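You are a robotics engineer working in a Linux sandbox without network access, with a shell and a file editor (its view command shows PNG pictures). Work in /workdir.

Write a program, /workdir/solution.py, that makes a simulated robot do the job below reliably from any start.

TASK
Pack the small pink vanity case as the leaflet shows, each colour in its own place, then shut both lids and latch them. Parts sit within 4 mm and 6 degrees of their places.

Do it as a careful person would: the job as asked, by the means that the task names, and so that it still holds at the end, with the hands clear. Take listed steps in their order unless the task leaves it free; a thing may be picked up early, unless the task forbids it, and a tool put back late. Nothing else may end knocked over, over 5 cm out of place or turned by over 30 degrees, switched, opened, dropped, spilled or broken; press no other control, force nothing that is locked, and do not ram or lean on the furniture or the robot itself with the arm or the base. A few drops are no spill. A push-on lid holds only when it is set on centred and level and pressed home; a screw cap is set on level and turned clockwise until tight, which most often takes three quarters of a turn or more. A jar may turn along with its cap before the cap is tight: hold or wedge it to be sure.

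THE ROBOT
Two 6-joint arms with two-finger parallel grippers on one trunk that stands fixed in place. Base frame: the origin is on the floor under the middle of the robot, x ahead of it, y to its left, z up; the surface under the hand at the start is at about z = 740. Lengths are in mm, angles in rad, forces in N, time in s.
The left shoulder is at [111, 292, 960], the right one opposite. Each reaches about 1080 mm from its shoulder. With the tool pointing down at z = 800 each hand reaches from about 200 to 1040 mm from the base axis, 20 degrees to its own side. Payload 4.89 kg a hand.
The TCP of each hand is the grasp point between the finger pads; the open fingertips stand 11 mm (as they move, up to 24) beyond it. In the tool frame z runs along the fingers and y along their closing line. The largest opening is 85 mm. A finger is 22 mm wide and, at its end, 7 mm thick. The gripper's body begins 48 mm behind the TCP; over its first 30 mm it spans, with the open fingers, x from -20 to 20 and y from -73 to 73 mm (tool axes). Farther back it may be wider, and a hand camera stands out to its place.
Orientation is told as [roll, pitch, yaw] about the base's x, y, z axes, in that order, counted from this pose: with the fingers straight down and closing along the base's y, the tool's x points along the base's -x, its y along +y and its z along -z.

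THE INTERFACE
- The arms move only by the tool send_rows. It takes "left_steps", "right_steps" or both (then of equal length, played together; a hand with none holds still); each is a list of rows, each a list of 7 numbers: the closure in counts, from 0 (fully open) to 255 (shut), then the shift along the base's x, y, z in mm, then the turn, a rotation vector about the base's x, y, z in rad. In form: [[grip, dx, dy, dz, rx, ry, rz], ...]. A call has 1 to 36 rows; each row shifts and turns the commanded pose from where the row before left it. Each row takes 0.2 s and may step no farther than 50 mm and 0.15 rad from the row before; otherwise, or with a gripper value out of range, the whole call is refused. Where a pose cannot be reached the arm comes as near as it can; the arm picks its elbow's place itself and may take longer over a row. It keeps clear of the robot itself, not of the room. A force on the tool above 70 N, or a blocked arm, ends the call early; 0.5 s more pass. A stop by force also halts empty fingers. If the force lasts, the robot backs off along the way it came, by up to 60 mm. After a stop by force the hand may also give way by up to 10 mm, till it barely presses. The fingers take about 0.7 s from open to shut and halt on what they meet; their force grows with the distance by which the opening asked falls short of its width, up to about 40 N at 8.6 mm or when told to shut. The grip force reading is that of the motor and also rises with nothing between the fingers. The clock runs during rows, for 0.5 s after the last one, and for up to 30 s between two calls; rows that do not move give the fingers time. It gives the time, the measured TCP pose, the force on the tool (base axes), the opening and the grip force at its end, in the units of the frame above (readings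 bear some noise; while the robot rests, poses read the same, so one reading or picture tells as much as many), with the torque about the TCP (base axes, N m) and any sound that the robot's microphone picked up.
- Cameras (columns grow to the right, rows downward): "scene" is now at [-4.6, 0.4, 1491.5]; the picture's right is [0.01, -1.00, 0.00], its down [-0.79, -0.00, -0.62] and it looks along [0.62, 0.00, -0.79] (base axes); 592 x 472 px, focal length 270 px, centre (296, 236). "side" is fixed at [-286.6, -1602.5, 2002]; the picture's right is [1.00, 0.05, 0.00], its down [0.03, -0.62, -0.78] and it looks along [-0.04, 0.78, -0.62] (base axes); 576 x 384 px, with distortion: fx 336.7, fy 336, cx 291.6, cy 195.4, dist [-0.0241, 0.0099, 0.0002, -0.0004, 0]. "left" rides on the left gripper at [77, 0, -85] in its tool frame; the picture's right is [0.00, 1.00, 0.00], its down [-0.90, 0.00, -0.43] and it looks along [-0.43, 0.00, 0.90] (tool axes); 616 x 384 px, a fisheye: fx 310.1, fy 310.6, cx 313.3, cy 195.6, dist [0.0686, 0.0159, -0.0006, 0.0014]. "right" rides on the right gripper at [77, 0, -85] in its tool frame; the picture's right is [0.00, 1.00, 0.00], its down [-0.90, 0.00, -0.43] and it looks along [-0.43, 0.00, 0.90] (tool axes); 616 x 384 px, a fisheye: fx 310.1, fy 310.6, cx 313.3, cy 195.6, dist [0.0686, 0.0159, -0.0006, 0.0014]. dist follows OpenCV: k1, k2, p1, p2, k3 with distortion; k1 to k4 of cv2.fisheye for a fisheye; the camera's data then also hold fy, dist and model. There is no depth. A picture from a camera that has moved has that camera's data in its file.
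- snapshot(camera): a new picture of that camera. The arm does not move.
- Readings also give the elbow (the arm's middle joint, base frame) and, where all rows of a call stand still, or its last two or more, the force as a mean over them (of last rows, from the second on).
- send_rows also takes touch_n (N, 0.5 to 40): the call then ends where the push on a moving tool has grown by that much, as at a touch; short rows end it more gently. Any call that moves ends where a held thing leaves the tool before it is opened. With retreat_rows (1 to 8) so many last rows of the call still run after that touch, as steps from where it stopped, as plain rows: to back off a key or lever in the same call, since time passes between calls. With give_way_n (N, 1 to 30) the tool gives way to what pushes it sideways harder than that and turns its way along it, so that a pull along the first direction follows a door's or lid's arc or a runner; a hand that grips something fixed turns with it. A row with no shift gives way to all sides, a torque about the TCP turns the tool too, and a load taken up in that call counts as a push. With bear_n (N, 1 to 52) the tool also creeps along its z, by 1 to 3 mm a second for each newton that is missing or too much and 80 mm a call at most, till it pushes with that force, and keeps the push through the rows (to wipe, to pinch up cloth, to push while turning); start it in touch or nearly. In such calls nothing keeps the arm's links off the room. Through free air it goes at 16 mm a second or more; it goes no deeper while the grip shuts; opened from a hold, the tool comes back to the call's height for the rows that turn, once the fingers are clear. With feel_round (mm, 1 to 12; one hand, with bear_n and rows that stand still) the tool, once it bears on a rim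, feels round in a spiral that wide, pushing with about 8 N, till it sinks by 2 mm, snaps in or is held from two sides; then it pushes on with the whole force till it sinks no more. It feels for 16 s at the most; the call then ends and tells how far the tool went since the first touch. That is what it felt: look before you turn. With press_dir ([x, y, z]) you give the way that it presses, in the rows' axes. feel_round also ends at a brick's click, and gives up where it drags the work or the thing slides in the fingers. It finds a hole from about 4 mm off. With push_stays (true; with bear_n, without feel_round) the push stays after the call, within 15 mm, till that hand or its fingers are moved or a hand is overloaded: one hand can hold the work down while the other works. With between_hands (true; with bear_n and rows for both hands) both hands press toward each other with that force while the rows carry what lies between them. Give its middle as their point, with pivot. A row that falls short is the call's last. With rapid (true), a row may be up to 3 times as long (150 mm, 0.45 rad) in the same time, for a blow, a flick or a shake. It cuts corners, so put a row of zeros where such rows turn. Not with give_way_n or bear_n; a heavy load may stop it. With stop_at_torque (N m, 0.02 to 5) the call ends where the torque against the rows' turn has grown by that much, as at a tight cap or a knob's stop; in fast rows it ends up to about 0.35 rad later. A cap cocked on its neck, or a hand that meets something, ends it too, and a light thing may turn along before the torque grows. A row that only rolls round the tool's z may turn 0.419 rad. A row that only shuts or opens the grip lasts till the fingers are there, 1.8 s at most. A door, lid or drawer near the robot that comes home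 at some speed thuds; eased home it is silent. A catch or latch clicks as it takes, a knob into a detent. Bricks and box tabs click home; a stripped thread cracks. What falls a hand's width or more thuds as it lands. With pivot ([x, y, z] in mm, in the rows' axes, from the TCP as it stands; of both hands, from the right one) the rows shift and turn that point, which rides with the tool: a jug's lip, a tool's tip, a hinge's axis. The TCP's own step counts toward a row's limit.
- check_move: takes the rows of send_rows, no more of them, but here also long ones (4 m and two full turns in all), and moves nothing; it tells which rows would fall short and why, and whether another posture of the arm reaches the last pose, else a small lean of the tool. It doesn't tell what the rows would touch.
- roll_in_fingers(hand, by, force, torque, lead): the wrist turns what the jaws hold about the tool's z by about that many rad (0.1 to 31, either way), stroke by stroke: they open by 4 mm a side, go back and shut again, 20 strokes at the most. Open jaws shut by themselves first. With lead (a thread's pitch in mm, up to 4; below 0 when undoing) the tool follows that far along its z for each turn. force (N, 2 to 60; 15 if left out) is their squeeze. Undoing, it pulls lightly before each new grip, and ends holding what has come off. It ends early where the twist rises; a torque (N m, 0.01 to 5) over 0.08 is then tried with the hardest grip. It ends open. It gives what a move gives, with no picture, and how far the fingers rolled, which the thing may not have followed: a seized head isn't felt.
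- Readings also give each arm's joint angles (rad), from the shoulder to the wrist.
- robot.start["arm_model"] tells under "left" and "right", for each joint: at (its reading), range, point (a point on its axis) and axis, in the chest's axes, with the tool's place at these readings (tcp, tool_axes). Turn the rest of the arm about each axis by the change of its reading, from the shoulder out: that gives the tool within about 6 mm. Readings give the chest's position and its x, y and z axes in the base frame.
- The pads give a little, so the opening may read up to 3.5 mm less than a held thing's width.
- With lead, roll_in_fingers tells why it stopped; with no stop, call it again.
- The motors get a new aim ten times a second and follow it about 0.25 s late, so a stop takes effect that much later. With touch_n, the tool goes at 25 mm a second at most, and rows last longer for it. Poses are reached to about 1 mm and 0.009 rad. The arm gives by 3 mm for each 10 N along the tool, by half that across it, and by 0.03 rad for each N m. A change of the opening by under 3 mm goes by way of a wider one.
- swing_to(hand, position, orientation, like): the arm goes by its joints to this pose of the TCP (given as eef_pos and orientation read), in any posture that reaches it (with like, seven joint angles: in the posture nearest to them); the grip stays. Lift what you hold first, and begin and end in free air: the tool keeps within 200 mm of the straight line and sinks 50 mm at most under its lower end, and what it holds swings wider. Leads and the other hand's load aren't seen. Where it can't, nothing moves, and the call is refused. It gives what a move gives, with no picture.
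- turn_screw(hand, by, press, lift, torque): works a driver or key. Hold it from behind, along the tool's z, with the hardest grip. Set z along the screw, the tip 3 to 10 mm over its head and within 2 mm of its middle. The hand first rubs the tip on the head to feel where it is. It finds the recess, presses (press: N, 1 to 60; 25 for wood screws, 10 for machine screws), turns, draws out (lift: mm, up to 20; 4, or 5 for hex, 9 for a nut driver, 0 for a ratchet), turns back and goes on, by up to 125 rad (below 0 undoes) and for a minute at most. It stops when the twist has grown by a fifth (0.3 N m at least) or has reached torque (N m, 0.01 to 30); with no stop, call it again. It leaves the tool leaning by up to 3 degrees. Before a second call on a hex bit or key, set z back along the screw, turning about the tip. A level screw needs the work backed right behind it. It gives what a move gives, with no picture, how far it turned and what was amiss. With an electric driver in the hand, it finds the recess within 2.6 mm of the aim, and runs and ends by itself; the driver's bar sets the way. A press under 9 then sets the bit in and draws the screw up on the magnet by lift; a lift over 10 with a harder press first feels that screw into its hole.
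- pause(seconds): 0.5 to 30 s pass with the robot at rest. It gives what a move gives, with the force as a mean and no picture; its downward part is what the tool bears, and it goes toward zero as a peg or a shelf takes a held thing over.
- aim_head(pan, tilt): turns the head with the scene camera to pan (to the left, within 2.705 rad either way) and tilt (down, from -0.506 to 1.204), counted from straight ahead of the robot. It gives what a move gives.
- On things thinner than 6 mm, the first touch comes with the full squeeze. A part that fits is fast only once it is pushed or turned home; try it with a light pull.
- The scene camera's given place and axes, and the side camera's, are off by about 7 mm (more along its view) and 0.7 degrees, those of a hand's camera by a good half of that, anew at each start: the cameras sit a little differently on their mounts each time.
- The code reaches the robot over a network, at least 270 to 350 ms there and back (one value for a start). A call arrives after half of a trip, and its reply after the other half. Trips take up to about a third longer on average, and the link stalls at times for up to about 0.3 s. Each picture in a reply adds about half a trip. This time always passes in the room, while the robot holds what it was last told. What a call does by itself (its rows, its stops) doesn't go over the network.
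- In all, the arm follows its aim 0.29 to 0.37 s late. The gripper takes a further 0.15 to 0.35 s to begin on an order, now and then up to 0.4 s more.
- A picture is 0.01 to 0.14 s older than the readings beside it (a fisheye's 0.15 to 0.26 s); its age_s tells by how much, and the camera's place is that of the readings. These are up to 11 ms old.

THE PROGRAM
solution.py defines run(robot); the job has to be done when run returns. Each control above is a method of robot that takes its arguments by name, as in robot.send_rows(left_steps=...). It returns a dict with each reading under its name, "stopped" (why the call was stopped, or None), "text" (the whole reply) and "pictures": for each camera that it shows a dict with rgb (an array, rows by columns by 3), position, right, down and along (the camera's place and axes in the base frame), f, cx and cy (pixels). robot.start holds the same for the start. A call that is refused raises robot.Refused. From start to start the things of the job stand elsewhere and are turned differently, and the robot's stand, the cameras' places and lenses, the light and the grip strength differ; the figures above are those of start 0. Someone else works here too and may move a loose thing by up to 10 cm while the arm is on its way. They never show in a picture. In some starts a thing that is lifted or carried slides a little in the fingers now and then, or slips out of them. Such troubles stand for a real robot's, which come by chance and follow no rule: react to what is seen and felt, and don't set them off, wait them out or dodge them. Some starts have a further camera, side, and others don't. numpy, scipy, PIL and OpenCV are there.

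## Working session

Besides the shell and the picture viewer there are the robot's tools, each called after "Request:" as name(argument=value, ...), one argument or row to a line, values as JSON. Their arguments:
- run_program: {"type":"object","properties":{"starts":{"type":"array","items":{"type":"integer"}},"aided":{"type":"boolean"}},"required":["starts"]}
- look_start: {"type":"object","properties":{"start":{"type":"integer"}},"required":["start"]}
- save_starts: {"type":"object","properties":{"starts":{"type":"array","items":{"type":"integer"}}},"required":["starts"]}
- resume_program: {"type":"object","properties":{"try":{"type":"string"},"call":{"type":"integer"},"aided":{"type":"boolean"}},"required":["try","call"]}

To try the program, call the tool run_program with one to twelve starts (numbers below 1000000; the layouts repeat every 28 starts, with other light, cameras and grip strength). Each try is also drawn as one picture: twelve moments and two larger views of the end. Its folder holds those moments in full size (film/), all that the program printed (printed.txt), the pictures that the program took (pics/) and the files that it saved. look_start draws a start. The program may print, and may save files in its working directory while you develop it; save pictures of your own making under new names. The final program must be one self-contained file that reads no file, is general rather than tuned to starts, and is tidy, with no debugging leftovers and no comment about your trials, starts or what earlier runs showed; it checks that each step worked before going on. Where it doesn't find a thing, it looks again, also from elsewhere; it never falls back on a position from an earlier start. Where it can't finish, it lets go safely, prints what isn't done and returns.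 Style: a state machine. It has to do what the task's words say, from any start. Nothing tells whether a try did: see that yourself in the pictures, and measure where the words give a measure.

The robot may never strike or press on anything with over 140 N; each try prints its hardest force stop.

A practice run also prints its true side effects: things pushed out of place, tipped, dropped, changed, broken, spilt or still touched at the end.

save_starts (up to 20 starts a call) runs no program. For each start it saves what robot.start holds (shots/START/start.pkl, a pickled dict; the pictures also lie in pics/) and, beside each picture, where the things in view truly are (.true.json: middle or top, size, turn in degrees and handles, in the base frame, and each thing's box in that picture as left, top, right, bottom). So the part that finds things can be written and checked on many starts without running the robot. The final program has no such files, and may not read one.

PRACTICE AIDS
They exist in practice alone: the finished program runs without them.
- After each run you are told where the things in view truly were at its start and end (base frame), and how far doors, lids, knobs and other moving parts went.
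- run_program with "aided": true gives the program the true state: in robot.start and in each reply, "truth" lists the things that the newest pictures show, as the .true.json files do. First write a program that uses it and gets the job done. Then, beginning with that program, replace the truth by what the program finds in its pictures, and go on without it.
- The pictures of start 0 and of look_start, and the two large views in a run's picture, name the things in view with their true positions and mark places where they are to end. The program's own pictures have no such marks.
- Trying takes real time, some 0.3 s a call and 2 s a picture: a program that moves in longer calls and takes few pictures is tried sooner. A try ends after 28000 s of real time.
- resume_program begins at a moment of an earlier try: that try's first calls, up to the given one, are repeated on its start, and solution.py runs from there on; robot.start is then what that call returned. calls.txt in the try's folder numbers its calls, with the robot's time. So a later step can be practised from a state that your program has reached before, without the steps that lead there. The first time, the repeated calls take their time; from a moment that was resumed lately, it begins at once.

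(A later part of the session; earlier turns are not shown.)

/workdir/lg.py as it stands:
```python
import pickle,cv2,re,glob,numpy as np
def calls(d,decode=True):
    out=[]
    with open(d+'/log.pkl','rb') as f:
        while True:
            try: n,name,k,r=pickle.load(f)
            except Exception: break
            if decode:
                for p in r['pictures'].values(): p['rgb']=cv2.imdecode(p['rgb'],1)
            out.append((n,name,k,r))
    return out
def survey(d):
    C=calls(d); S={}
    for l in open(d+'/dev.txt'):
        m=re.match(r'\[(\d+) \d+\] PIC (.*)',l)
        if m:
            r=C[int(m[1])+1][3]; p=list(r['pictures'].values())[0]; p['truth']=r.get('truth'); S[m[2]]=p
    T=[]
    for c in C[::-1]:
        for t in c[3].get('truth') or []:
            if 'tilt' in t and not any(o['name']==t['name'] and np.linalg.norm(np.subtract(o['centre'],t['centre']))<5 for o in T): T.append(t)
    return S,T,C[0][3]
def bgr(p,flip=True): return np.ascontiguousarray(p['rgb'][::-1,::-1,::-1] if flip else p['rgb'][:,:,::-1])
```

Request:
run_program(
  starts=[104,105,106,107,108,109,110,111,112,113,114,115],
  aided=true,
)

```text
start 104: the program ran to its end; ended at 855 s after 379 calls; force stops 0; side effects: none; picture: runs/030_start104/film.png
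truly, at the start (base frame, mm): case divider middle [746.0, -367.0, 776.0], turned -90.0 degrees; case divider middle [784.0, -367.0, 776.0], turned -90.0 degrees; matte lip colour middle [450.0, 281.0, 776.0], turned -153.0 degrees; matte lip colour middle [673.0, 473.0, 776.0], turned -166.0 degrees; matte lip colour middle [740.0, 195.0, 782.0], turned 157.0 degrees; matte lip colour middle [616.0, 309.0, 782.0], turned -148.0 degrees; nail lacquer middle [791.0, 66.0, 782.0], turned 29.0 degrees; nail lacquer middle [881.0, 298.0, 776.0], turned 68.0 degrees; nail lacquer middle [553.0, 196.0, 782.0], turned 34.0 degrees; skin tint middle [554.0, 497.0, 776.0], turned -25.0 degrees; skin tint middle [671.0, 375.0, 782.0], turned -130.0 degrees; small lift-out tray middle [593.0, -413.0, 766.0], turned -7.0 degrees; wispy lash box middle [486.0, 375.0, 756.0], turned -151.0 degrees; cotton pad box middle [800.0, 272.0, 756.0], turned -169.0 degrees; brow palette middle [653.0, 206.0, 756.0], turned 50.0 degrees; hoop earring box middle [479.0, 109.0, 756.0], turned 180.0 degrees
truly, at the end (base frame, mm): matte lip colour middle [714.0, 19.0, 787.0], turned -63.0 degrees; matte lip colour middle [714.0, -25.0, 787.0], turned 178.0 degrees; matte lip colour middle [714.0, -65.0, 787.0], turned 172.0 degrees; matte lip colour middle [713.0, -109.0, 787.0], turned 123.0 degrees; nail lacquer middle [632.0, 12.0, 787.0], turned 120.0 degrees; nail lacquer middle [633.0, -44.0, 787.0], turned 68.0 degrees; nail lacquer middle [633.0, -101.0, 787.0], turned 19.0 degrees; skin tint middle [551.0, -5.0, 787.0], turned -55.0 degrees; skin tint middle [551.0, -86.0, 787.0], turned -146.0 degrees; small lift-out tray middle [633.0, -44.0, 849.0], turned 90.0 degrees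; wispy lash box middle [690.0, -2.0, 842.0], turned -90.0 degrees; cotton pad box middle [574.0, -87.0, 842.0], turned -90.0 degrees; brow palette middle [575.0, -2.0, 842.0], turned 90.0 degrees; hoop earring box middle [689.0, -86.0, 842.0], turned -91.0 degrees; vanity case plain lid middle [633.0, 13.0, 870.0], turned to -0.0 degrees (shut 0.0, open 135.0); vanity case handle lid middle [633.0, -101.0, 871.0], turned to -0.0 degrees (shut 0.0, open 135.0)
truly, parts that move: vanity case plain lid turns from 0 (shut) to 135 (open) degrees: -0 at the start, -0 to -0 on the way, -0 at the end; vanity case handle lid turns from 0 (shut) to 135 (open) degrees: -0 at the start, -0 to -0 on the way, -0 at the end
The case is packed, shut and latched.

start 105: the program ran to its end; ended at 920 s after 396 calls; force stops 0; side effects: none; picture: runs/030_start105/film.png
truly, at the start (base frame, mm): case divider middle [646.0, -467.0, 776.0], turned -90.0 degrees; case divider middle [684.0, -467.0, 776.0], turned -90.0 degrees; matte lip colour middle [433.0, 303.0, 782.0], turned 28.0 degrees; matte lip colour middle [472.0, 346.0, 776.0], turned -176.0 degrees; matte lip colour middle [433.0, 129.0, 782.0], turned -88.0 degrees; matte lip colour middle [372.0, -50.0, 782.0], turned 48.0 degrees; nail lacquer middle [778.0, 342.0, 776.0], turned 65.0 degrees; nail lacquer middle [496.0, 409.0, 776.0], turned -139.0 degrees; nail lacquer middle [488.0, 197.0, 782.0], turned 129.0 degrees; skin tint middle [359.0, 350.0, 776.0], turned -147.0 degrees; skin tint middle [579.0, 258.0, 782.0], turned -94.0 degrees; small lift-out tray middle [516.0, -450.0, 766.0], turned -176.0 degrees; wispy lash box middle [521.0, 95.0, 756.0], turned -92.0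 degrees; cotton pad box middle [643.0, 196.0, 756.0], turned -90.0 degrees; brow palette middle [643.0, 119.0, 756.0], turned -90.0 degrees; hoop earring box middle [809.0, 175.0, 750.0], turned -55.0 degrees
truly, at the end (base frame, mm): case divider middle [493.0, -145.0, 781.0], turned 90.0 degrees; case divider middle [573.0, -145.0, 781.0], turned 90.0 degrees; matte lip colour middle [614.0, -82.0, 787.0], turned 119.0 degrees; matte lip colour middle [615.0, -124.0, 787.0], turned 169.0 degrees; matte lip colour middle [613.0, -166.0, 787.0], turned -73.0 degrees; matte lip colour middle [613.0, -208.0, 787.0], turned -42.0 degrees; nail lacquer middle [533.0, -88.0, 787.0], turned 155.0 degrees; skin tint middle [452.0, -105.0, 787.0], turned -177.0 degrees; skin tint middle [452.0, -185.0, 787.0], turned -94.0 degrees; small lift-out tray middle [533.0, -145.0, 849.0], turned -90.0 degrees; wispy lash box middle [588.0, -103.0, 842.0], turned -90.0 degrees; cotton pad box middle [475.0, -187.0, 842.0], turned -90.0 degrees; brow palette middle [474.0, -102.0, 842.0], turned -90.0 degrees; hoop earring box middle [591.0, -186.0, 842.0], turned -90.0 degrees; vanity case plain lid middle [533.0, -87.0, 870.0], turned to -0.0 degrees (shut 0.0, open 135.0); vanity case handle lid middle [533.0, -201.0, 871.0], turned to -0.0 degrees (shut 0.0, open 135.0)
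truly, parts that move: vanity case plain lid turns from 0 (shut) to 135 (open) degrees: -0 at the start, -0 to -0 on the way, -0 at the end; vanity case handle lid turns from 0 (shut) to 135 (open) degrees: -0 at the start, -0 to -0 on the way, -0 at the end
The case is packed, shut and latched.

start 106: the program ran to its end; ended at 980 s after 428 calls; force stops 0; side effects: none; picture: runs/030_start106/film.png
truly, at the start (base frame, mm): case divider middle [696.0, -267.0, 776.0], turned -90.0 degrees; case divider middle [734.0, -267.0, 776.0], turned -90.0 degrees; matte lip colour middle [415.0, 122.0, 782.0], turned 3.0 degrees; matte lip colour middle [452.0, 296.0, 782.0], turned -91.0 degrees; matte lip colour middle [621.0, 445.0, 782.0], turned -100.0 degrees; matte lip colour middle [503.0, 592.0, 776.0], turned -131.0 degrees; nail lacquer middle [800.0, 367.0, 776.0], turned 170.0 degrees; nail lacquer middle [382.0, 179.0, 776.0], turned -119.0 degrees; nail lacquer middle [432.0, 440.0, 782.0], turned 103.0 degrees; skin tint middle [453.0, 368.0, 782.0], turned 29.0 degrees; skin tint middle [439.0, 568.0, 776.0], turned 30.0 degrees; small lift-out tray middle [541.0, -316.0, 766.0], turned 162.0 degrees; wispy lash box middle [738.0, 502.0, 756.0], turned -121.0 degrees; cotton pad box middle [693.0, 396.0, 756.0], turned -90.0 degrees; brow palette middle [683.0, 285.0, 756.0], turned 15.0 degrees; hoop earring box middle [569.0, 290.0, 756.0], turned 95.0 degrees
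truly, at the end (base frame, mm): case divider middle [623.0, 54.0, 781.0], turned -90.0 degrees; case divider middle [542.0, 55.0, 781.0], turned -90.0 degrees; matte lip colour middle [664.0, 77.0, 787.0], turned -46.0 degrees; matte lip colour middle [665.0, 34.0, 787.0], turned -115.0 degrees; matte lip colour middle [663.0, -8.0, 787.0], turned 94.0 degrees; nail lacquer middle [582.0, 112.0, 787.0], turned -101.0 degrees; nail lacquer middle [581.0, -2.0, 787.0], turned -17.0 degrees; skin tint middle [502.0, 95.0, 787.0], turned 14.0 degrees; skin tint middle [501.0, 16.0, 787.0], turned -16.0 degrees; small lift-out tray middle [582.0, 55.0, 849.0], turned -90.0 degrees; wispy lash box middle [641.0, 98.0, 842.0], turned -90.0 degrees; cotton pad box middle [525.0, 13.0, 842.0], turned -90.0 degrees; brow palette middle [526.0, 100.0, 842.0], turned 90.0 degrees; hoop earring box middle [641.0, 14.0, 842.0], turned 90.0 degrees; vanity case plain lid middle [583.0, 113.0, 870.0], turned to -0.0 degrees (shut 0.0, open 135.0); vanity case handle lid middle [583.0, -1.0, 871.0], turned to -0.0 degrees (shut 0.0, open 135.0)
truly, parts that move: vanity case plain lid turns from 0 (shut) to 135 (open) degrees: -0 at the start, -0 to -0 on the way, -0 at the end; vanity case handle lid turns from 0 (shut) to 135 (open) degrees: -0 at the start, -0 to -0 on the way, -0 at the end
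The case is packed, shut and latched.

start 107: the program ran to its end; ended at 980 s after 434 calls; force stops 0; side effects: none; picture: runs/030_start107/film.png
truly, at the start (base frame, mm): case divider middle [546.0, -367.0, 776.0], turned -90.0 degrees; case divider middle [584.0, -367.0, 776.0], turned -90.0 degrees; matte lip colour middle [319.0, 468.0, 776.0], turned 136.0 degrees; matte lip colour middle [353.0, 185.0, 782.0], turned 2.0 degrees; matte lip colour middle [473.0, 364.0, 782.0], turned 175.0 degrees; matte lip colour middle [549.0, 352.0, 782.0], turned -131.0 degrees; nail lacquer middle [460.0, 457.0, 776.0], turned -39.0 degrees; nail lacquer middle [268.0, 152.0, 782.0], turned -59.0 degrees; nail lacquer middle [585.0, 151.0, 782.0], turned 148.0 degrees; skin tint middle [573.0, 445.0, 776.0], turned -176.0 degrees; skin tint middle [392.0, 474.0, 776.0], turned -64.0 degrees; small lift-out tray middle [381.0, -446.0, 766.0], turned -76.0 degrees; wispy lash box middle [647.0, 319.0, 753.0], turned 91.0 degrees; cotton pad box middle [543.0, 296.0, 756.0], turned -90.0 degrees; brow palette middle [543.0, 219.0, 756.0], turned -90.0 degrees; hoop earring box middle [426.0, 258.0, 756.0], turned 126.0 degrees
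truly, at the end (base frame, mm): case divider middle [473.0, -45.0, 781.0], turned 90.0 degrees; case divider middle [393.0, -44.0, 781.0], turned 90.0 degrees; matte lip colour middle [514.0, 18.0, 787.0], turned -29.0 degrees; matte lip colour middle [514.0, -66.0, 787.0], turned 165.0 degrees; matte lip colour middle [515.0, -108.0, 787.0], turned 124.0 degrees; nail lacquer middle [434.0, 12.0, 787.0], turned 21.0 degrees; nail lacquer middle [434.0, -102.0, 787.0], turned -137.0 degrees; skin tint middle [352.0, -5.0, 787.0], turned 169.0 degrees; skin tint middle [352.0, -85.0, 787.0], turned -96.0 degrees; small lift-out tray middle [434.0, -44.0, 849.0], turned 90.0 degrees; wispy lash box middle [491.0, -3.0, 842.0], turned 90.0 degrees; cotton pad box middle [374.0, -88.0, 842.0], turned -90.0 degrees; brow palette middle [376.0, -3.0, 842.0], turned -90.0 degrees; hoop earring box middle [491.0, -87.0, 842.0], turned 90.0 degrees; vanity case plain lid middle [433.0, 13.0, 870.0], turned to -0.0 degrees (shut 0.0, open 135.0); vanity case handle lid middle [433.0, -101.0, 871.0], turned to -0.0 degrees (shut 0.0, open 135.0)
truly, parts that move: vanity case plain lid turns from 0 (shut) to 135 (open) degrees: -0 at the start, -0 to -0 on the way, -0 at the end; vanity case handle lid turns from 0 (shut) to 135 (open) degrees: -0 at the start, -0 to -0 on the way, -0 at the end
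The case is packed, shut and latched.

start 108: the program ran to its end; ended at 862 s after 386 calls; force stops 0; side effects: none; picture: runs/030_start108/film.png
truly, at the start (base frame, mm): case divider middle [746.0, -367.0, 776.0], turned -90.0 degrees; case divider middle [784.0, -367.0, 776.0], turned -90.0 degrees; matte lip colour middle [452.0, 294.0, 776.0], turned 40.0 degrees; matte lip colour middle [446.0, 204.0, 776.0], turned 124.0 degrees; matte lip colour middle [444.0, 11.0, 776.0], turned 175.0 degrees; matte lip colour middle [512.0, 483.0, 776.0], turned 20.0 degrees; nail lacquer middle [836.0, 218.0, 776.0], turned 177.0 degrees; nail lacquer middle [646.0, 446.0, 776.0], turned -84.0 degrees; nail lacquer middle [730.0, 162.0, 782.0], turned 75.0 degrees; skin tint middle [553.0, 475.0, 758.0], turned -13.0 degrees; skin tint middle [801.0, 365.0, 782.0], turned -140.0 degrees; small lift-out tray middle [582.0, -454.0, 766.0], turned -92.0 degrees; wispy lash box middle [756.0, 471.0, 750.0], turned 11.0 degrees; cotton pad box middle [743.0, 296.0, 756.0], turned -90.0 degrees; brow palette middle [483.0, 117.0, 756.0], turned 176.0 degrees; hoop earring box middle [600.0, 195.0, 756.0], turned -124.0 degrees
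truly, at the end (base frame, mm): case divider middle [673.0, -45.0, 781.0], turned 90.0 degrees; case divider middle [593.0, -45.0, 781.0], turned 90.0 degrees; matte lip colour middle [713.0, 18.0, 787.0], turned 130.0 degrees; matte lip colour middle [714.0, -24.0, 787.0], turned 139.0 degrees; matte lip colour middle [715.0, -67.0, 787.0], turned -155.0 degrees; matte lip colour middle [713.0, -108.0, 787.0], turned -100.0 degrees; nail lacquer middle [633.0, -45.0, 787.0], turned -99.0 degrees; skin tint middle [552.0, -4.0, 787.0], turned -15.0 degrees; skin tint middle [552.0, -84.0, 787.0], turned -139.0 degrees; small lift-out tray middle [632.0, -44.0, 849.0], turned 90.0 degrees; wispy lash box middle [690.0, -3.0, 842.0], turned -90.0 degrees; cotton pad box middle [575.0, -87.0, 842.0], turned -90.0 degrees; brow palette middle [574.0, -2.0, 842.0], turned -90.0 degrees; hoop earring box middle [690.0, -86.0, 842.0], turned -90.0 degrees; vanity case handle lid middle [633.0, -101.0, 871.0], turned to -0.0 degrees (shut 0.0, open 135.0); vanity case plain lid middle [633.0, 13.0, 870.0], turned to -0.0 degrees (shut 0.0, open 135.0)
truly, parts that move: vanity case plain lid turns from 0 (shut) to 135 (open) degrees: 135 at the start, -0 to 135 on the way, -0 at the end; vanity case handle lid turns from 0 (shut) to 135 (open) degrees: 135 at the start, -0 to 135 on the way, -0 at the end; vanity case front latch turns from 0 (shut) to 120 (open) degrees: 120 at the start, -0 to 120 on the way, -0 at the end; vanity case rear latch turns from 0 (shut) to 120 (open) degrees: 120 at the start, -0 to 120 on the way, -0 at the end
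The case is packed, shut and latched.

start 109: the program ran to its end; ended at 848 s after 374 calls; force stops 0; side effects: none; picture: runs/030_start109/film.png
truly, at the start (base frame, mm): case divider middle [596.0, -267.0, 776.0], turned -90.0 degrees; case divider middle [634.0, -267.0, 776.0], turned -90.0 degrees; matte lip colour middle [296.0, 305.0, 776.0], turned 99.0 degrees; matte lip colour middle [322.0, 565.0, 776.0], turned 63.0 degrees; matte lip colour middle [331.0, 92.0, 782.0], turned 88.0 degrees; matte lip colour middle [520.0, 574.0, 776.0], turned -125.0 degrees; nail lacquer middle [405.0, 496.0, 782.0], turned 2.0 degrees; nail lacquer middle [337.0, 215.0, 782.0], turned -62.0 degrees; nail lacquer middle [642.0, 263.0, 782.0], turned -134.0 degrees; skin tint middle [445.0, 558.0, 776.0], turned 128.0 degrees; skin tint middle [631.0, 321.0, 782.0], turned 92.0 degrees; small lift-out tray middle [434.0, -360.0, 766.0], turned 117.0 degrees; wispy lash box middle [617.0, 518.0, 755.0], turned 174.0 degrees; cotton pad box middle [544.0, 450.0, 756.0], turned 1.0 degrees; brow palette middle [638.0, 393.0, 756.0], turned -88.0 degrees; hoop earring box middle [483.0, 321.0, 756.0], turned -90.0 degrees
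truly, at the end (base frame, mm): case divider middle [523.0, 55.0, 781.0], turned -90.0 degrees; case divider middle [443.0, 55.0, 781.0], turned -90.0 degrees; matte lip colour middle [563.0, 119.0, 787.0], turned -51.0 degrees; matte lip colour middle [564.0, 76.0, 787.0], turned 4.0 degrees; matte lip colour middle [563.0, -8.0, 787.0], turned 115.0 degrees; nail lacquer middle [483.0, 112.0, 787.0], turned 63.0 degrees; nail lacquer middle [484.0, 0.0, 787.0], turned -59.0 degrees; skin tint middle [402.0, 96.0, 787.0], turned 83.0 degrees; skin tint middle [401.0, 16.0, 787.0], turned 77.0 degrees; small lift-out tray middle [483.0, 57.0, 849.0], turned -90.0 degrees; wispy lash box middle [540.0, 98.0, 842.0], turned 90.0 degrees; cotton pad box middle [424.0, 13.0, 842.0], turned -90.0 degrees; brow palette middle [426.0, 99.0, 842.0], turned -90.0 degrees; hoop earring box middle [541.0, 13.0, 842.0], turned -90.0 degrees; vanity case plain lid middle [483.0, 113.0, 870.0], turned to -0.0 degrees (shut 0.0, open 135.0); vanity case handle lid middle [483.0, -1.0, 871.0], turned to -0.0 degrees (shut 0.0, open 135.0)
truly, parts that move: vanity case plain lid turns from 0 (shut) to 135 (open) degrees: -0 at the start, -0 to -0 on the way, -0 at the end; vanity case handle lid turns from 0 (shut) to 135 (open) degrees: -0 at the start, -0 to -0 on the way, -0 at the end
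The case is packed, shut and latched.

start 110: the program ran to its end; ended at 830 s after 374 calls; force stops 0; side effects: none; picture: runs/030_start110/film.png
truly, at the start (base frame, mm): case divider middle [596.0, -367.0, 776.0], turned -90.0 degrees; case divider middle [634.0, -367.0, 776.0], turned -90.0 degrees; matte lip colour middle [506.0, 479.0, 776.0], turned -100.0 degrees; matte lip colour middle [354.0, 226.0, 782.0], turned 18.0 degrees; matte lip colour middle [384.0, 171.0, 782.0], turned -62.0 degrees; matte lip colour middle [406.0, 444.0, 776.0], turned 139.0 degrees; nail lacquer middle [321.0, 470.0, 776.0], turned -15.0 degrees; nail lacquer middle [476.0, 232.0, 782.0], turned 95.0 degrees; nail lacquer middle [710.0, 272.0, 776.0], turned -25.0 degrees; skin tint middle [635.0, 103.0, 782.0], turned 175.0 degrees; skin tint middle [327.0, 116.0, 782.0], turned 44.0 degrees; small lift-out tray middle [451.0, -408.0, 766.0], turned -178.0 degrees; wispy lash box middle [719.0, 407.0, 750.0], turned -135.0 degrees; cotton pad box middle [593.0, 296.0, 756.0], turned -90.0 degrees; brow palette middle [580.0, 178.0, 756.0], turned 90.0 degrees; hoop earring box middle [489.0, 379.0, 756.0], turned -19.0 degrees
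truly, at the end (base frame, mm): case divider middle [523.0, -45.0, 781.0], turned 90.0 degrees; case divider middle [443.0, -45.0, 781.0], turned 90.0 degrees; matte lip colour middle [563.0, 18.0, 787.0], turned -40.0 degrees; matte lip colour middle [564.0, -24.0, 787.0], turned 17.0 degrees; matte lip colour middle [563.0, -66.0, 787.0], turned 13.0 degrees; nail lacquer middle [482.0, 10.0, 787.0], turned -105.0 degrees; skin tint middle [402.0, -86.0, 787.0], turned -137.0 degrees; small lift-out tray middle [483.0, -45.0, 849.0], turned -90.0 degrees; wispy lash box middle [541.0, -3.0, 842.0], turned -90.0 degrees; cotton pad box middle [426.0, -88.0, 842.0], turned -89.0 degrees; brow palette middle [426.0, -3.0, 842.0], turned 90.0 degrees; hoop earring box middle [540.0, -89.0, 842.0], turned -90.0 degrees; vanity case plain lid middle [483.0, 13.0, 870.0], turned to -0.0 degrees (shut 0.0, open 135.0); vanity case handle lid middle [483.0, -101.0, 871.0], turned to -0.0 degrees (shut 0.0, open 135.0); vanity case front latch middle [408.0, -41.0, 887.0], turned to -0.0 degrees (shut 0.0, open 120.0); vanity case rear latch middle [558.0, -41.0, 887.0], turned to -0.0 degrees (shut 0.0, open 120.0)
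truly, parts that move: vanity case plain lid turns from 0 (shut) to 135 (open) degrees: 135 at the start, -0 to 135 on the way, -0 at the end; vanity case handle lid turns from 0 (shut) to 135 (open) degrees: 135 at the start, -0 to 135 on the way, -0 at the end; vanity case rear latch turns from 0 (shut) to 120 (open) degrees: 120 at the start, -0 to 120 on the way, -0 at the end; vanity case front latch turns from 0 (shut) to 120 (open) degrees: 120 at the start, -0 to 120 on the way, -0 at the end
The case is packed, shut and latched.

start 111: the program ran to its end; ended at 892 s after 400 calls; force stops 0; side effects: none; picture: runs/030_start111/film.png
truly, at the start (base frame, mm): case divider middle [596.0, -367.0, 776.0], turned -90.0 degrees; case divider middle [634.0, -367.0, 776.0], turned -90.0 degrees; matte lip colour middle [559.0, 234.0, 782.0], turned 150.0 degrees; matte lip colour middle [472.0, 228.0, 782.0], turned -125.0 degrees; matte lip colour middle [292.0, 158.0, 776.0], turned 142.0 degrees; matte lip colour middle [407.0, 234.0, 782.0], turned -27.0 degrees; nail lacquer middle [628.0, 98.0, 782.0], turned 109.0 degrees; nail lacquer middle [386.0, 494.0, 776.0], turned -23.0 degrees; nail lacquer middle [298.0, 262.0, 776.0], turned 59.0 degrees; skin tint middle [448.0, 476.0, 776.0], turned -61.0 degrees; skin tint middle [628.0, 199.0, 782.0], turned 151.0 degrees; small lift-out tray middle [427.0, -434.0, 766.0], turned -63.0 degrees; wispy lash box middle [588.0, 459.0, 750.0], turned -171.0 degrees; cotton pad box middle [558.0, 312.0, 756.0], turned -46.0 degrees; brow palette middle [735.0, 315.0, 750.0], turned 24.0 degrees; hoop earring box middle [437.0, 363.0, 756.0], turned 165.0 degrees
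truly, at the end (base frame, mm): case divider middle [523.0, -44.0, 781.0], turned 90.0 degrees; case divider middle [443.0, -44.0, 781.0], turned 90.0 degrees; matte lip colour middle [563.0, -65.0, 787.0], turned 172.0 degrees; nail lacquer middle [482.0, -45.0, 787.0], turned -53.0 degrees; nail lacquer middle [483.0, -99.0, 787.0], turned 101.0 degrees; skin tint middle [401.0, -4.0, 787.0], turned -91.0 degrees; small lift-out tray middle [483.0, -44.0, 849.0], turned 90.0 degrees; wispy lash box middle [540.0, -3.0, 842.0], turned 90.0 degrees; cotton pad box middle [426.0, -87.0, 842.0], turned -90.0 degrees; brow palette middle [425.0, -2.0, 842.0], turned 90.0 degrees; hoop earring box middle [540.0, -87.0, 842.0], turned 90.0 degrees; vanity case plain lid middle [483.0, 13.0, 870.0], turned to -0.0 degrees (shut 0.0, open 135.0); vanity case handle lid middle [483.0, -100.0, 871.0], turned to -0.0 degrees (shut 0.0, open 135.0); vanity case front latch middle [408.0, -40.0, 887.0], turned to -0.0 degrees (shut 0.0, open 120.0); vanity case rear latch middle [558.0, -40.0, 887.0], turned to -0.0 degrees (shut 0.0, open 120.0); small vanity case middle [483.0, -44.0, 794.0], turned -90.0 degrees
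truly, parts that move: vanity case handle lid turns from 0 (shut) to 135 (open) degrees: 135 at the start, -0 to 135 on the way, -0 at the end; vanity case plain lid turns from 0 (shut) to 135 (open) degrees: 135 at the start, -0 to 135 on the way, -0 at the end; vanity case rear latch turns from 0 (shut) to 120 (open) degrees: 120 at the start, -0 to 120 on the way, -0 at the end; vanity case front latch turns from 0 (shut) to 120 (open) degrees: 120 at the start, -0 to 120 on the way, -0 at the end
The case is packed, shut and latched.

start 112: the program ran to its end; ended at 986 s after 430 calls; force stops 0; side effects: none; picture: runs/030_start112/film.png
truly, at the start (base frame, mm): case divider middle [646.0, -367.0, 776.0], turned -90.0 degrees; case divider middle [684.0, -367.0, 776.0], turned -90.0 degrees; matte lip colour middle [565.0, 168.0, 782.0], turned -179.0 degrees; matte lip colour middle [520.0, 482.0, 776.0], turned 51.0 degrees; matte lip colour middle [585.0, 230.0, 782.0], turned -17.0 degrees; matte lip colour middle [619.0, 164.0, 782.0], turned 158.0 degrees; nail lacquer middle [365.0, 138.0, 782.0], turned 94.0 degrees; nail lacquer middle [438.0, 164.0, 782.0], turned -16.0 degrees; nail lacquer middle [633.0, 353.0, 782.0], turned -172.0 degrees; skin tint middle [465.0, 287.0, 782.0], turned -5.0 degrees; skin tint middle [496.0, 460.0, 758.0], turned 179.0 degrees; small lift-out tray middle [508.0, -386.0, 766.0], turned 89.0 degrees; wispy lash box middle [827.0, 234.0, 750.0], turned -156.0 degrees; cotton pad box middle [715.0, 236.0, 755.0], turned 83.0 degrees; brow palette middle [421.0, 481.0, 750.0], turned -82.0 degrees; hoop earring box middle [637.0, 434.0, 754.0], turned -153.0 degrees
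truly, at the end (base frame, mm): case divider middle [573.0, -45.0, 781.0], turned 90.0 degrees; case divider middle [493.0, -45.0, 781.0], turned 90.0 degrees; matte lip colour middle [613.0, -24.0, 787.0], turned 21.0 degrees; nail lacquer middle [532.0, 12.0, 787.0], turned -161.0 degrees; nail lacquer middle [532.0, -101.0, 787.0], turned 98.0 degrees; skin tint middle [453.0, -84.0, 787.0], turned -145.0 degrees; small lift-out tray middle [533.0, -45.0, 849.0], turned 90.0 degrees; wispy lash box middle [590.0, -2.0, 842.0], turned -90.0 degrees; cotton pad box middle [475.0, -87.0, 842.0], turned 90.0 degrees; brow palette middle [476.0, -2.0, 842.0], turned -90.0 degrees; hoop earring box middle [590.0, -86.0, 842.0], turned -90.0 degrees; vanity case plain lid middle [533.0, 13.0, 870.0], turned to -0.0 degrees (shut 0.0, open 135.0); vanity case handle lid middle [533.0, -101.0, 871.0], turned to -0.0 degrees (shut 0.0, open 135.0); vanity case front latch middle [458.0, -41.0, 887.0], turned to -0.0 degrees (shut 0.0, open 120.0); vanity case rear latch middle [608.0, -41.0, 887.0], turned to -0.0 degrees (shut 0.0, open 120.0); small vanity case middle [533.0, -45.0, 794.0], turned -90.0 degrees
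truly, parts that move: vanity case plain lid turns from 0 (shut) to 135 (open) degrees: 135 at the start, -0 to 135 on the way, -0 at the end; vanity case handle lid turns from 0 (shut) to 135 (open) degrees: 135 at the start, -0 to 135 on the way, -0 at the end; vanity case front latch turns from 0 (shut) to 120 (open) degrees: 120 at the start, -0 to 120 on the way, -0 at the end; vanity case rear latch turns from 0 (shut) to 120 (open) degrees: 120 at the start, -0 to 120 on the way, -0 at the end
The case is packed, shut and latched.

start 113: the program ran to its end; ended at 1055 s after 461 calls; force stops 0; side effects: none; picture: runs/030_start113/film.png
truly, at the start (base frame, mm): case divider middle [596.0, -367.0, 776.0], turned -90.0 degrees; case divider middle [634.0, -367.0, 776.0], turned -90.0 degrees; matte lip colour middle [632.0, 425.0, 776.0], turned -81.0 degrees; matte lip colour middle [475.0, 315.0, 782.0], turned 157.0 degrees; matte lip colour middle [620.0, 273.0, 782.0], turned 59.0 degrees; matte lip colour middle [699.0, 346.0, 751.0], turned 91.0 degrees; nail lacquer middle [536.0, 288.0, 782.0], turned 166.0 degrees; nail lacquer middle [587.0, 326.0, 782.0], turned -65.0 degrees; nail lacquer middle [531.0, 449.0, 776.0], turned 134.0 degrees; skin tint middle [463.0, 458.0, 776.0], turned -150.0 degrees; skin tint middle [320.0, 264.0, 782.0], turned -137.0 degrees; small lift-out tray middle [413.0, -456.0, 766.0], turned -13.0 degrees; wispy lash box middle [348.0, 486.0, 750.0], turned 20.0 degrees; cotton pad box middle [774.0, 222.0, 750.0], turned 83.0 degrees; brow palette middle [593.0, 219.0, 756.0], turned -90.0 degrees; hoop earring box middle [483.0, 221.0, 756.0], turned -90.0 degrees
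truly, at the end (base frame, mm): case divider middle [523.0, -45.0, 781.0], turned 90.0 degrees; case divider middle [443.0, -45.0, 781.0], turned 90.0 degrees; matte lip colour middle [564.0, 17.0, 787.0], turned -5.0 degrees; matte lip colour middle [564.0, -66.0, 787.0], turned 59.0 degrees; matte lip colour middle [564.0, -108.0, 787.0], turned -101.0 degrees; nail lacquer middle [482.0, 12.0, 787.0], turned -104.0 degrees; nail lacquer middle [483.0, -45.0, 787.0], turned -65.0 degrees; nail lacquer middle [483.0, -102.0, 787.0], turned 24.0 degrees; skin tint middle [402.0, -5.0, 787.0], turned 180.0 degrees; small lift-out tray middle [483.0, -44.0, 849.0], turned 90.0 degrees; wispy lash box middle [541.0, -3.0, 842.0], turned -90.0 degrees; cotton pad box middle [422.0, -88.0, 842.0], turned 90.0 degrees; brow palette middle [426.0, -3.0, 842.0], turned -90.0 degrees; hoop earring box middle [540.0, -89.0, 842.0], turned -90.0 degrees; vanity case plain lid middle [483.0, 13.0, 870.0], turned to -0.0 degrees (shut 0.0, open 135.0); vanity case handle lid middle [483.0, -101.0, 871.0], turned to -0.0 degrees (shut 0.0, open 135.0)
truly, parts that move: vanity case plain lid turns from 0 (shut) to 135 (open) degrees: -0 at the start, -0 to -0 on the way, -0 at the end; vanity case handle lid turns from 0 (shut) to 135 (open) degrees: -0 at the start, -0 to -0 on the way, -0 at the end
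The case is packed, shut and latched.

start 114: the program ran to its end; ended at 845 s after 370 calls; force stops 0; side effects: none; picture: runs/030_start114/film.png
truly, at the start (base frame, mm): case divider middle [696.0, -417.0, 776.0], turned -90.0 degrees; case divider middle [734.0, -417.0, 776.0], turned -90.0 degrees; matte lip colour middle [392.0, 208.0, 776.0], turned 172.0 degrees; matte lip colour middle [518.0, 207.0, 782.0], turned -159.0 degrees; matte lip colour middle [431.0, 310.0, 782.0], turned -7.0 degrees; matte lip colour middle [575.0, 402.0, 776.0], turned 176.0 degrees; nail lacquer middle [417.0, 408.0, 776.0], turned 67.0 degrees; nail lacquer middle [747.0, 242.0, 782.0], turned 177.0 degrees; nail lacquer middle [396.0, -20.0, 776.0], turned -10.0 degrees; skin tint middle [819.0, 233.0, 776.0], turned 84.0 degrees; skin tint middle [433.0, 151.0, 782.0], turned -137.0 degrees; small lift-out tray middle [521.0, -458.0, 766.0], turned -180.0 degrees; wispy lash box middle [726.0, 394.0, 753.0], turned -41.0 degrees; cotton pad box middle [668.0, 157.0, 756.0], turned -142.0 degrees; brow palette middle [512.0, 423.0, 750.0], turned 8.0 degrees; hoop earring box middle [562.0, 137.0, 756.0], turned 57.0 degrees
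truly, at the end (base frame, mm): case divider middle [623.0, -94.0, 781.0], turned 90.0 degrees; case divider middle [543.0, -95.0, 781.0], turned 90.0 degrees; matte lip colour middle [665.0, -32.0, 787.0], turned -83.0 degrees; matte lip colour middle [665.0, -116.0, 787.0], turned -7.0 degrees; matte lip colour middle [664.0, -157.0, 787.0], turned 71.0 degrees; nail lacquer middle [584.0, -38.0, 787.0], turned 136.0 degrees; nail lacquer middle [583.0, -151.0, 787.0], turned -70.0 degrees; skin tint middle [502.0, -54.0, 787.0], turned 84.0 degrees; skin tint middle [502.0, -135.0, 787.0], turned -122.0 degrees; small lift-out tray middle [582.0, -94.0, 849.0], turned -90.0 degrees; wispy lash box middle [641.0, -52.0, 842.0], turned -90.0 degrees; cotton pad box middle [526.0, -138.0, 842.0], turned -90.0 degrees; brow palette middle [526.0, -52.0, 842.0], turned -90.0 degrees; hoop earring box middle [638.0, -137.0, 842.0], turned 90.0 degrees; vanity case handle lid middle [583.0, -151.0, 871.0], turned to -0.0 degrees (shut 0.0, open 135.0); vanity case plain lid middle [583.0, -37.0, 870.0], turned to -0.0 degrees (shut 0.0, open 135.0)
truly, parts that move: vanity case handle lid turns from 0 (shut) to 135 (open) degrees: -0 at the start, -0 to -0 on the way, -0 at the end; vanity case plain lid turns from 0 (shut) to 135 (open) degrees: -0 at the start, -0 to -0 on the way, -0 at the end
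The case is packed, shut and latched.

start 115: the program ran to its end; ended at 867 s after 383 calls; force stops 0; side effects: none; picture: runs/030_start115/film.png
truly, at the start (base frame, mm): case divider middle [696.0, -367.0, 776.0], turned -90.0 degrees; case divider middle [734.0, -367.0, 776.0], turned -90.0 degrees; matte lip colour middle [561.0, 162.0, 782.0], turned 4.0 degrees; matte lip colour middle [394.0, 57.0, 776.0], turned 69.0 degrees; matte lip colour middle [430.0, 16.0, 782.0], turned -67.0 degrees; matte lip colour middle [425.0, 337.0, 782.0], turned 127.0 degrees; nail lacquer middle [424.0, 129.0, 782.0], turned 59.0 degrees; nail lacquer middle [553.0, 461.0, 776.0], turned -16.0 degrees; nail lacquer middle [509.0, 248.0, 782.0], turned -14.0 degrees; skin tint middle [509.0, 375.0, 782.0], turned -16.0 degrees; skin tint middle [586.0, 319.0, 782.0], turned 25.0 degrees; small lift-out tray middle [542.0, -448.0, 766.0], turned 1.0 degrees; wispy lash box middle [745.0, 379.0, 756.0], turned -106.0 degrees; cotton pad box middle [693.0, 296.0, 756.0], turned -90.0 degrees; brow palette middle [726.0, 200.0, 756.0], turned 163.0 degrees; hoop earring box middle [701.0, 467.0, 750.0], turned -71.0 degrees
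truly, at the end (base frame, mm): case divider middle [623.0, -44.0, 781.0], turned 90.0 degrees; case divider middle [543.0, -45.0, 781.0], turned 90.0 degrees; matte lip colour middle [663.0, 18.0, 787.0], turned 138.0 degrees; matte lip colour middle [664.0, -23.0, 787.0], turned 99.0 degrees; matte lip colour middle [664.0, -109.0, 787.0], turned 11.0 degrees; nail lacquer middle [583.0, -45.0, 787.0], turned -31.0 degrees; nail lacquer middle [584.0, -100.0, 787.0], turned -15.0 degrees; skin tint middle [502.0, -6.0, 787.0], turned -31.0 degrees; skin tint middle [502.0, -85.0, 787.0], turned 25.0 degrees; small lift-out tray middle [582.0, -44.0, 849.0], turned 90.0 degrees; wispy lash box middle [640.0, -1.0, 842.0], turned -90.0 degrees; cotton pad box middle [525.0, -87.0, 842.0], turned -90.0 degrees; brow palette middle [525.0, -2.0, 842.0], turned -90.0 degrees; hoop earring box middle [640.0, -87.0, 842.0], turned -90.0 degrees; vanity case plain lid middle [583.0, 13.0, 870.0], turned to -0.0 degrees (shut 0.0, open 135.0); vanity case handle lid middle [583.0, -101.0, 871.0], turned to -0.0 degrees (shut 0.0, open 135.0)
truly, parts that move: vanity case plain lid turns from 0 (shut) to 135 (open) degrees: -0 at the start, -0 to -0 on the way, -0 at the end; vanity case handle lid turns from 0 (shut) to 135 (open) degrees: -0 at the start, -0 to -0 on the way, -0 at the end
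The case is packed, shut and latched.
```

```bash
cd /workdir; python sm.py 030; grep -n "box" runs/030_start113/dev.txt | grep -v others | tail -32 | cut -c1-190 | sed 's/  */ /g'
```

```text
# 030_start104 L20 [378 852] The case is packed, shut and latched.
   boxes tr[0.8,0.1] gr[-0.0,0.8]/[-1.0,0.0] wh[-0.8,0.7]/[-1.0,1.0] li[-0.4,0.2]/[-0.0,0.0] le[-1.5,1.0]/[-2.0,1.0]
# 030_start105 L21 [395 916] The case is packed, shut and latched.
   330  == make_room green box
   330  shove green box 50 [0.73 0.69 0. ] [ 0.44 -0.47 -0.76]
   335  == search green box
   349  found green box at [ 6.3 260.1 755.1] ERR [ 0.3 -0.9 -0.9] tilt 1.0/0 dyaw 0.4 0.61
   boxes tr[-0.1,-0.4] le[0.3,0.5]/[0.0,1.0] wh[-0.1,0.1]/[-0.0,1.0] li[-1.1,0.3]/[-1.0,0.0] gr[-2.4,-1.1]/[-3.0,-1.0]
# 030_start106 L22 [427 977] The case is packed, shut and latched.
   29  ends red lip colour 0.28 0.31
   29  cpu 22.4
   336  == make_room lemon box
   336  shove lemon box 50 [-0.77 0.64 0. ] [-0.41 -0.5 -0.76]
   341  == search lemon box
   355  found lemon box at [-43.8 256.7 756.1] ERR [ 0.2 -0.3 0.1] tilt 0.4/0 dyaw 0.5 0.79
   381  AMISS lemon box at [ 60.7 -41.3 843.1] ERR [-0.3 -0.3 1.1] tilt 2.3/0 dyaw 0.7 0.86
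   411 shut_lid heard: thud
   boxes tr[-0.7,0.4] wh[0.0,-0.2]/[-0.0,1.0] gr[0.1,0.6]/[0.0,0.0] li[1.3,1.5]/[1.0,1.0] le[0.4,0.5]/[0.0,1.0]
# 030_start107 L23 [433 977] The case is packed, shut and latched.
   332  == search lilac box
   346  found lilac box at [ 32.6 212.2 756.1] ERR [ 0.6 -0.8 0.1] tilt 1.2/0 dyaw 0.6 0.69
   346  == make_room lilac box
   346  shove lilac box 130 [1. 0.08 0. ] [ 0.03 -0.34 -0.94]
   351  == search lilac box
   365  found lilac box at [162.7 219.1 756.2] ERR [-0.3 0.1 0.2] tilt 0.6/0 dyaw -0.2 0.74
   372 carry STOP stopped in row 9 (left hand): the held thing left the tool; the commanded pose is now the measu
   372 carry heard: thud
   372  == recover lilac box
   372  DROPPED lilac box [ 14.5 111.2 960.5]
   373  == search lilac box
   387  found lilac box at [140.3 233.2 756.1] ERR [0.3 0.2 0.1] tilt 0.3/0 dyaw -0.4 0.69
   boxes tr[1.0,-0.5] gr[0.2,-0.7]/[0.0,-1.0] le[-0.0,0.2]/[0.0,1.0] wh[-0.8,-0.9]/[-1.0,-0.0] li[1.0,-0.6]/[1.0,-1.0]
# 030_start108 L24 [385 858] The case is packed, shut and latched.
   boxes tr[0.7,0.7] wh[-0.6,0.1]/[-0.0,1.0] gr[-0.6,-0.5]/[-1.0,-1.0] le[-0.8,1.0]/[-1.0,2.0] li[-1.5,0.3]/[-1.0,0.0]
# 030_start109 L25 [373 845] The case is packed, shut and latched.
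   29  ends purple lip colour 0.32 0.34
   boxes tr[1.6,0.1] li[0.2,1.5]/[1.0,1.0] gr[-0.7,0.7]/[-1.0,0.0] wh[-0.9,0.4]/[-1.0,1.0] le[0.5,0.5]/[0.0,1.0]
# 030_start110 L26 [373 827] The case is packed, shut and latched.
   29  cpu 25.2
   boxes tr[-0.6,-0.0] wh[0.4,-0.4]/[1.0,-0.0] gr[0.1,-1.0]/[0.0,-1.0] le[-0.1,-1.3]/[-1.0,-1.0] li[1.0,-0.5]/[1.0,-1.0]
# 030_start111 L27 [399 889] The case is packed, shut and latched.
   185  held blue nail lacquer at [ 1.6 -58.2 893.6] ERR [ 0.6 -1.2 3.6] tilt 0.1/1 dyaw 0.0 [1.3 0. 8. ] 0.25 16.50
   185  == carry blue nail lacquer
   261 lift STOP stopped in row 8 (right hand): the held thing left the tool; the commanded pose is now the meas
   262  == recover tray
   262  DROPPED tray [ -55.4 -388.4 883.6]
   263  == search tray
   269  found tray at [ -56.1 -388.7 765.1] ERR [-0.1 0.3 -0.9] tilt 0.1/0 dyaw -0.4 0.92
   boxes tr[0.5,0.6] wh[1.6,-0.5]/[2.0,-0.0] le[0.2,-0.5]/[0.0,-0.0] li[-0.5,-1.0]/[-0.0,-1.0] gr[-0.4,-1.4]/[-1.0,-1.0]
# 030_start112 L0 [429 983] The case is packed, shut and latched.
   138  == make_room pink lip colour
   154  == make_room pink lip colour
   171  == make_room pink lip colour
   171  shove pink lip colour 50 [1. 0. 0.] [-0.24 0.24 -0.94]
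   176  == search pink lip colour
   190  found pink lip colour at [-13. 526.9 777.3] ERR [-0. -0.1 1.3] tilt 0.1/0 dyaw 0.0 0.49
   289  held brown skin tint at [-84.6 -40.4 900.8] ERR [-0.6 -1.4 -0.2] tilt 2.4/3 dyaw 0.0 [-2.41 -0. 2.56] -45.87 23.30
   289  == carry brown skin tint
   boxes tr[-0.4,0.2] le[-1.0,0.9]/[-1.0,2.0] wh[-0.5,0.4]/[-0.0,1.0] li[0.5,0.1]/[1.0,0.0] gr[-0.7,0.6]/[-1.0,0.0]
# 030_start113 L1 [460 1052] The case is packed, shut and latched.
   29  ends orange lip colour 0.82 0.71
   146 lift STOP stopped in row 8 (left hand): the held thing left the tool; the commanded pose is now the measu
   147  == recover orange lip colour
   147  DROPPED orange lip colour [246.1 391. 870.3]
   148  == search orange lip colour
   162  ends orange lip colour 0.83 0.71
   162  found orange lip colour at [218.4 391.9 751.1] ERR [ 0.4 -0.1 0.1] tilt 91.6/90 dyaw 0.0 0.83
   295 lift STOP stopped in row 8 (right hand): the held thing left the tool; the commanded pose is now the meas
   296  == recover tray
   296  DROPPED tray [ -69.6 -410.6 883.4]
   297  == search tray
   303  found tray at [ -70.6 -408.6 764.8] ERR [ 0.4 0.4 -1.2] tilt 0.1/0 dyaw 0.5 0.91
   356 lift STOP stopped in row 8 (left hand): the held thing left the tool; the commanded pose is now the measu
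   357  == recover white box
   357  DROPPED white box [262.3 270.9 874.2]
   358  == search white box
   372  found white box at [292.3 266.7 749.6] ERR [ 0.3 -0.3 -0.4] tilt 0.4/0 dyaw 0.3 0.83
   382  held white box at [-57.3 -42.1 871.8] ERR [ 0.7 0.9 -0.2] tilt 4.8/5 dyaw 0.0 [0.52 0. 2.91] 82.45 51.00
   382  == carry white box
   boxes tr[0.4,0.7] li[0.6,-0.6]/[1.0,-1.0] wh[-2.9,-0.2]/[-3.0,-0.0] gr[0.3,-1.0]/[0.0,-2.0] le[-0.6,-1.2]/[-1.0,-1.0]
# 030_start114 L2 [369 842] The case is packed, shut and latched.
   29  cpu 23.2
   342  == inspect lemon box
   boxes tr[0.4,0.7] gr[0.3,0.8]/[0.0,0.0] li[0.4,0.5]/[1.0,0.0] wh[0.3,-0.2]/[1.0,-0.0] le[-2.5,-0.3]/[-3.0,-0.0]
# 030_start115 L3 [382 864] The case is packed, shut and latched.
   48  found back divider at [ 115.6 -321.7 776.2] ERR [2.6 0.3 0.2] tilt 1.2/2 dyaw -0.1 0.62
   191  held blue nail lacquer at [ -0.8 -55.1 890.3] ERR [0.2 0.9 1.3] tilt 0.2/1 dyaw 0.0 [ 0.5 0. 10.5] -0.14 16.50
   191  == carry blue nail lacquer
   274  seat [0. 0. 0.] [-0.4 -0.1 -5.3]
   boxes tr[0.5,0.5] gr[-0.7,1.3]/[-1.0,1.0] le[-0.8,1.0]/[-1.0,1.0] wh[-0.1,0.7]/[-0.0,1.0] li[0.1,0.4]/[-0.0,0.0]
413:[404 899] held green box at [ 58.5 43.2 874.5] ERR [ 0.5 0.2 -0.5] tilt 0.4/1 dyaw 0.1 [-0.49 0. 0.17] -0.31 51.10
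414:[404 899] == enter green box
415:[405 903] == seat green box
418:[408 910] == release green box
419:[412 917] == check green box
420:[414 918] sits green box at [ 57.9 41.7 842.3] ERR [-0.1 0.7 0.3] tilt 0.0/0 dyaw 0.1 0.77 [ 0.18 -0.91 -0. ] 1
421:[414 918] == choose green box
422:[414 918] plan lemon box 0 0.00 17.13 8.56 72 [24.7 24.7 14. ]
423:[414 918] == approach lemon box
425:[417 925] hover lemon box at [ 0.9 265.9 753.7] ERR [ 0.9 -0.1 -2.3] tilt 1.1/0 dyaw 0.1 0.80 [ 0.58 0.22 -2.04]
427:[418 931] == lift lemon box
429:[420 936] == carry lemon box
430:[422 940] == measure lemon box
432:[424 940] nominal lemon box at [ 57.2 -42. 875.3] ERR [0.2 1. 5.3] tilt 0.2/1 dyaw 0.1
433:[424 940] held lemon box at [ 57.3 -42. 870. ] ERR [ 0.3 1. -0. ] tilt 0.2/1 dyaw 0.1 [-0.1 0. 5.4] 0.00 51.20
434:[424 940] == enter lemon box
435:[425 944] == seat lemon box
438:[427 949] == release lemon box
439:[431 956] == check lemon box
440:[433 958] sits lemon box at [ 57. -43.6 842.3] ERR [-0. 0.4 0.3] tilt 0.0/0 dyaw 0.1 0.80 [-0.74 -1.01 0. ] 1
441:[433 958] == choose lemon box
442:[433 958] == inspect lemon box
443:[439 971] sits green box at [ 58. 41.6 842.3] ERR [-0. 0.6 0.3] tilt 0.0/0 dyaw 0.1 0.77 [ 0.28 -1.04 -0. ] 3
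444:[439 971] sits lemon box at [ 57.2 -43.8 842.3] ERR [0.2 0.2 0.3] tilt 0.0/0 dyaw -0.1 0.89 [-0.55 -1.24 0. ] 3
445:[439 971] sits lilac box at [-57.2 41.9 842.3] ERR [-0.2 -0.1 0.3] tilt 0.0/0 dyaw -0.0 0.86 [ 0.55 -0.65 0. ] 3
446:[439 971] sits white box at [-60.6 -42.8 842.3] ERR [0.4 0.2 0.3] tilt 0.0/0 dyaw 0.3 0.82 [-2.93 -0.2 0. ] 3
447:[439 971] == choose lemon box
448:[439 971] == shut_lid lemon box
451:[445 998] == shut_lid lemon box
454:[452 1024] == latch lemon box
458:[456 1038] == latch lemon box
462:[460 1052] == clear_away lemon box
```

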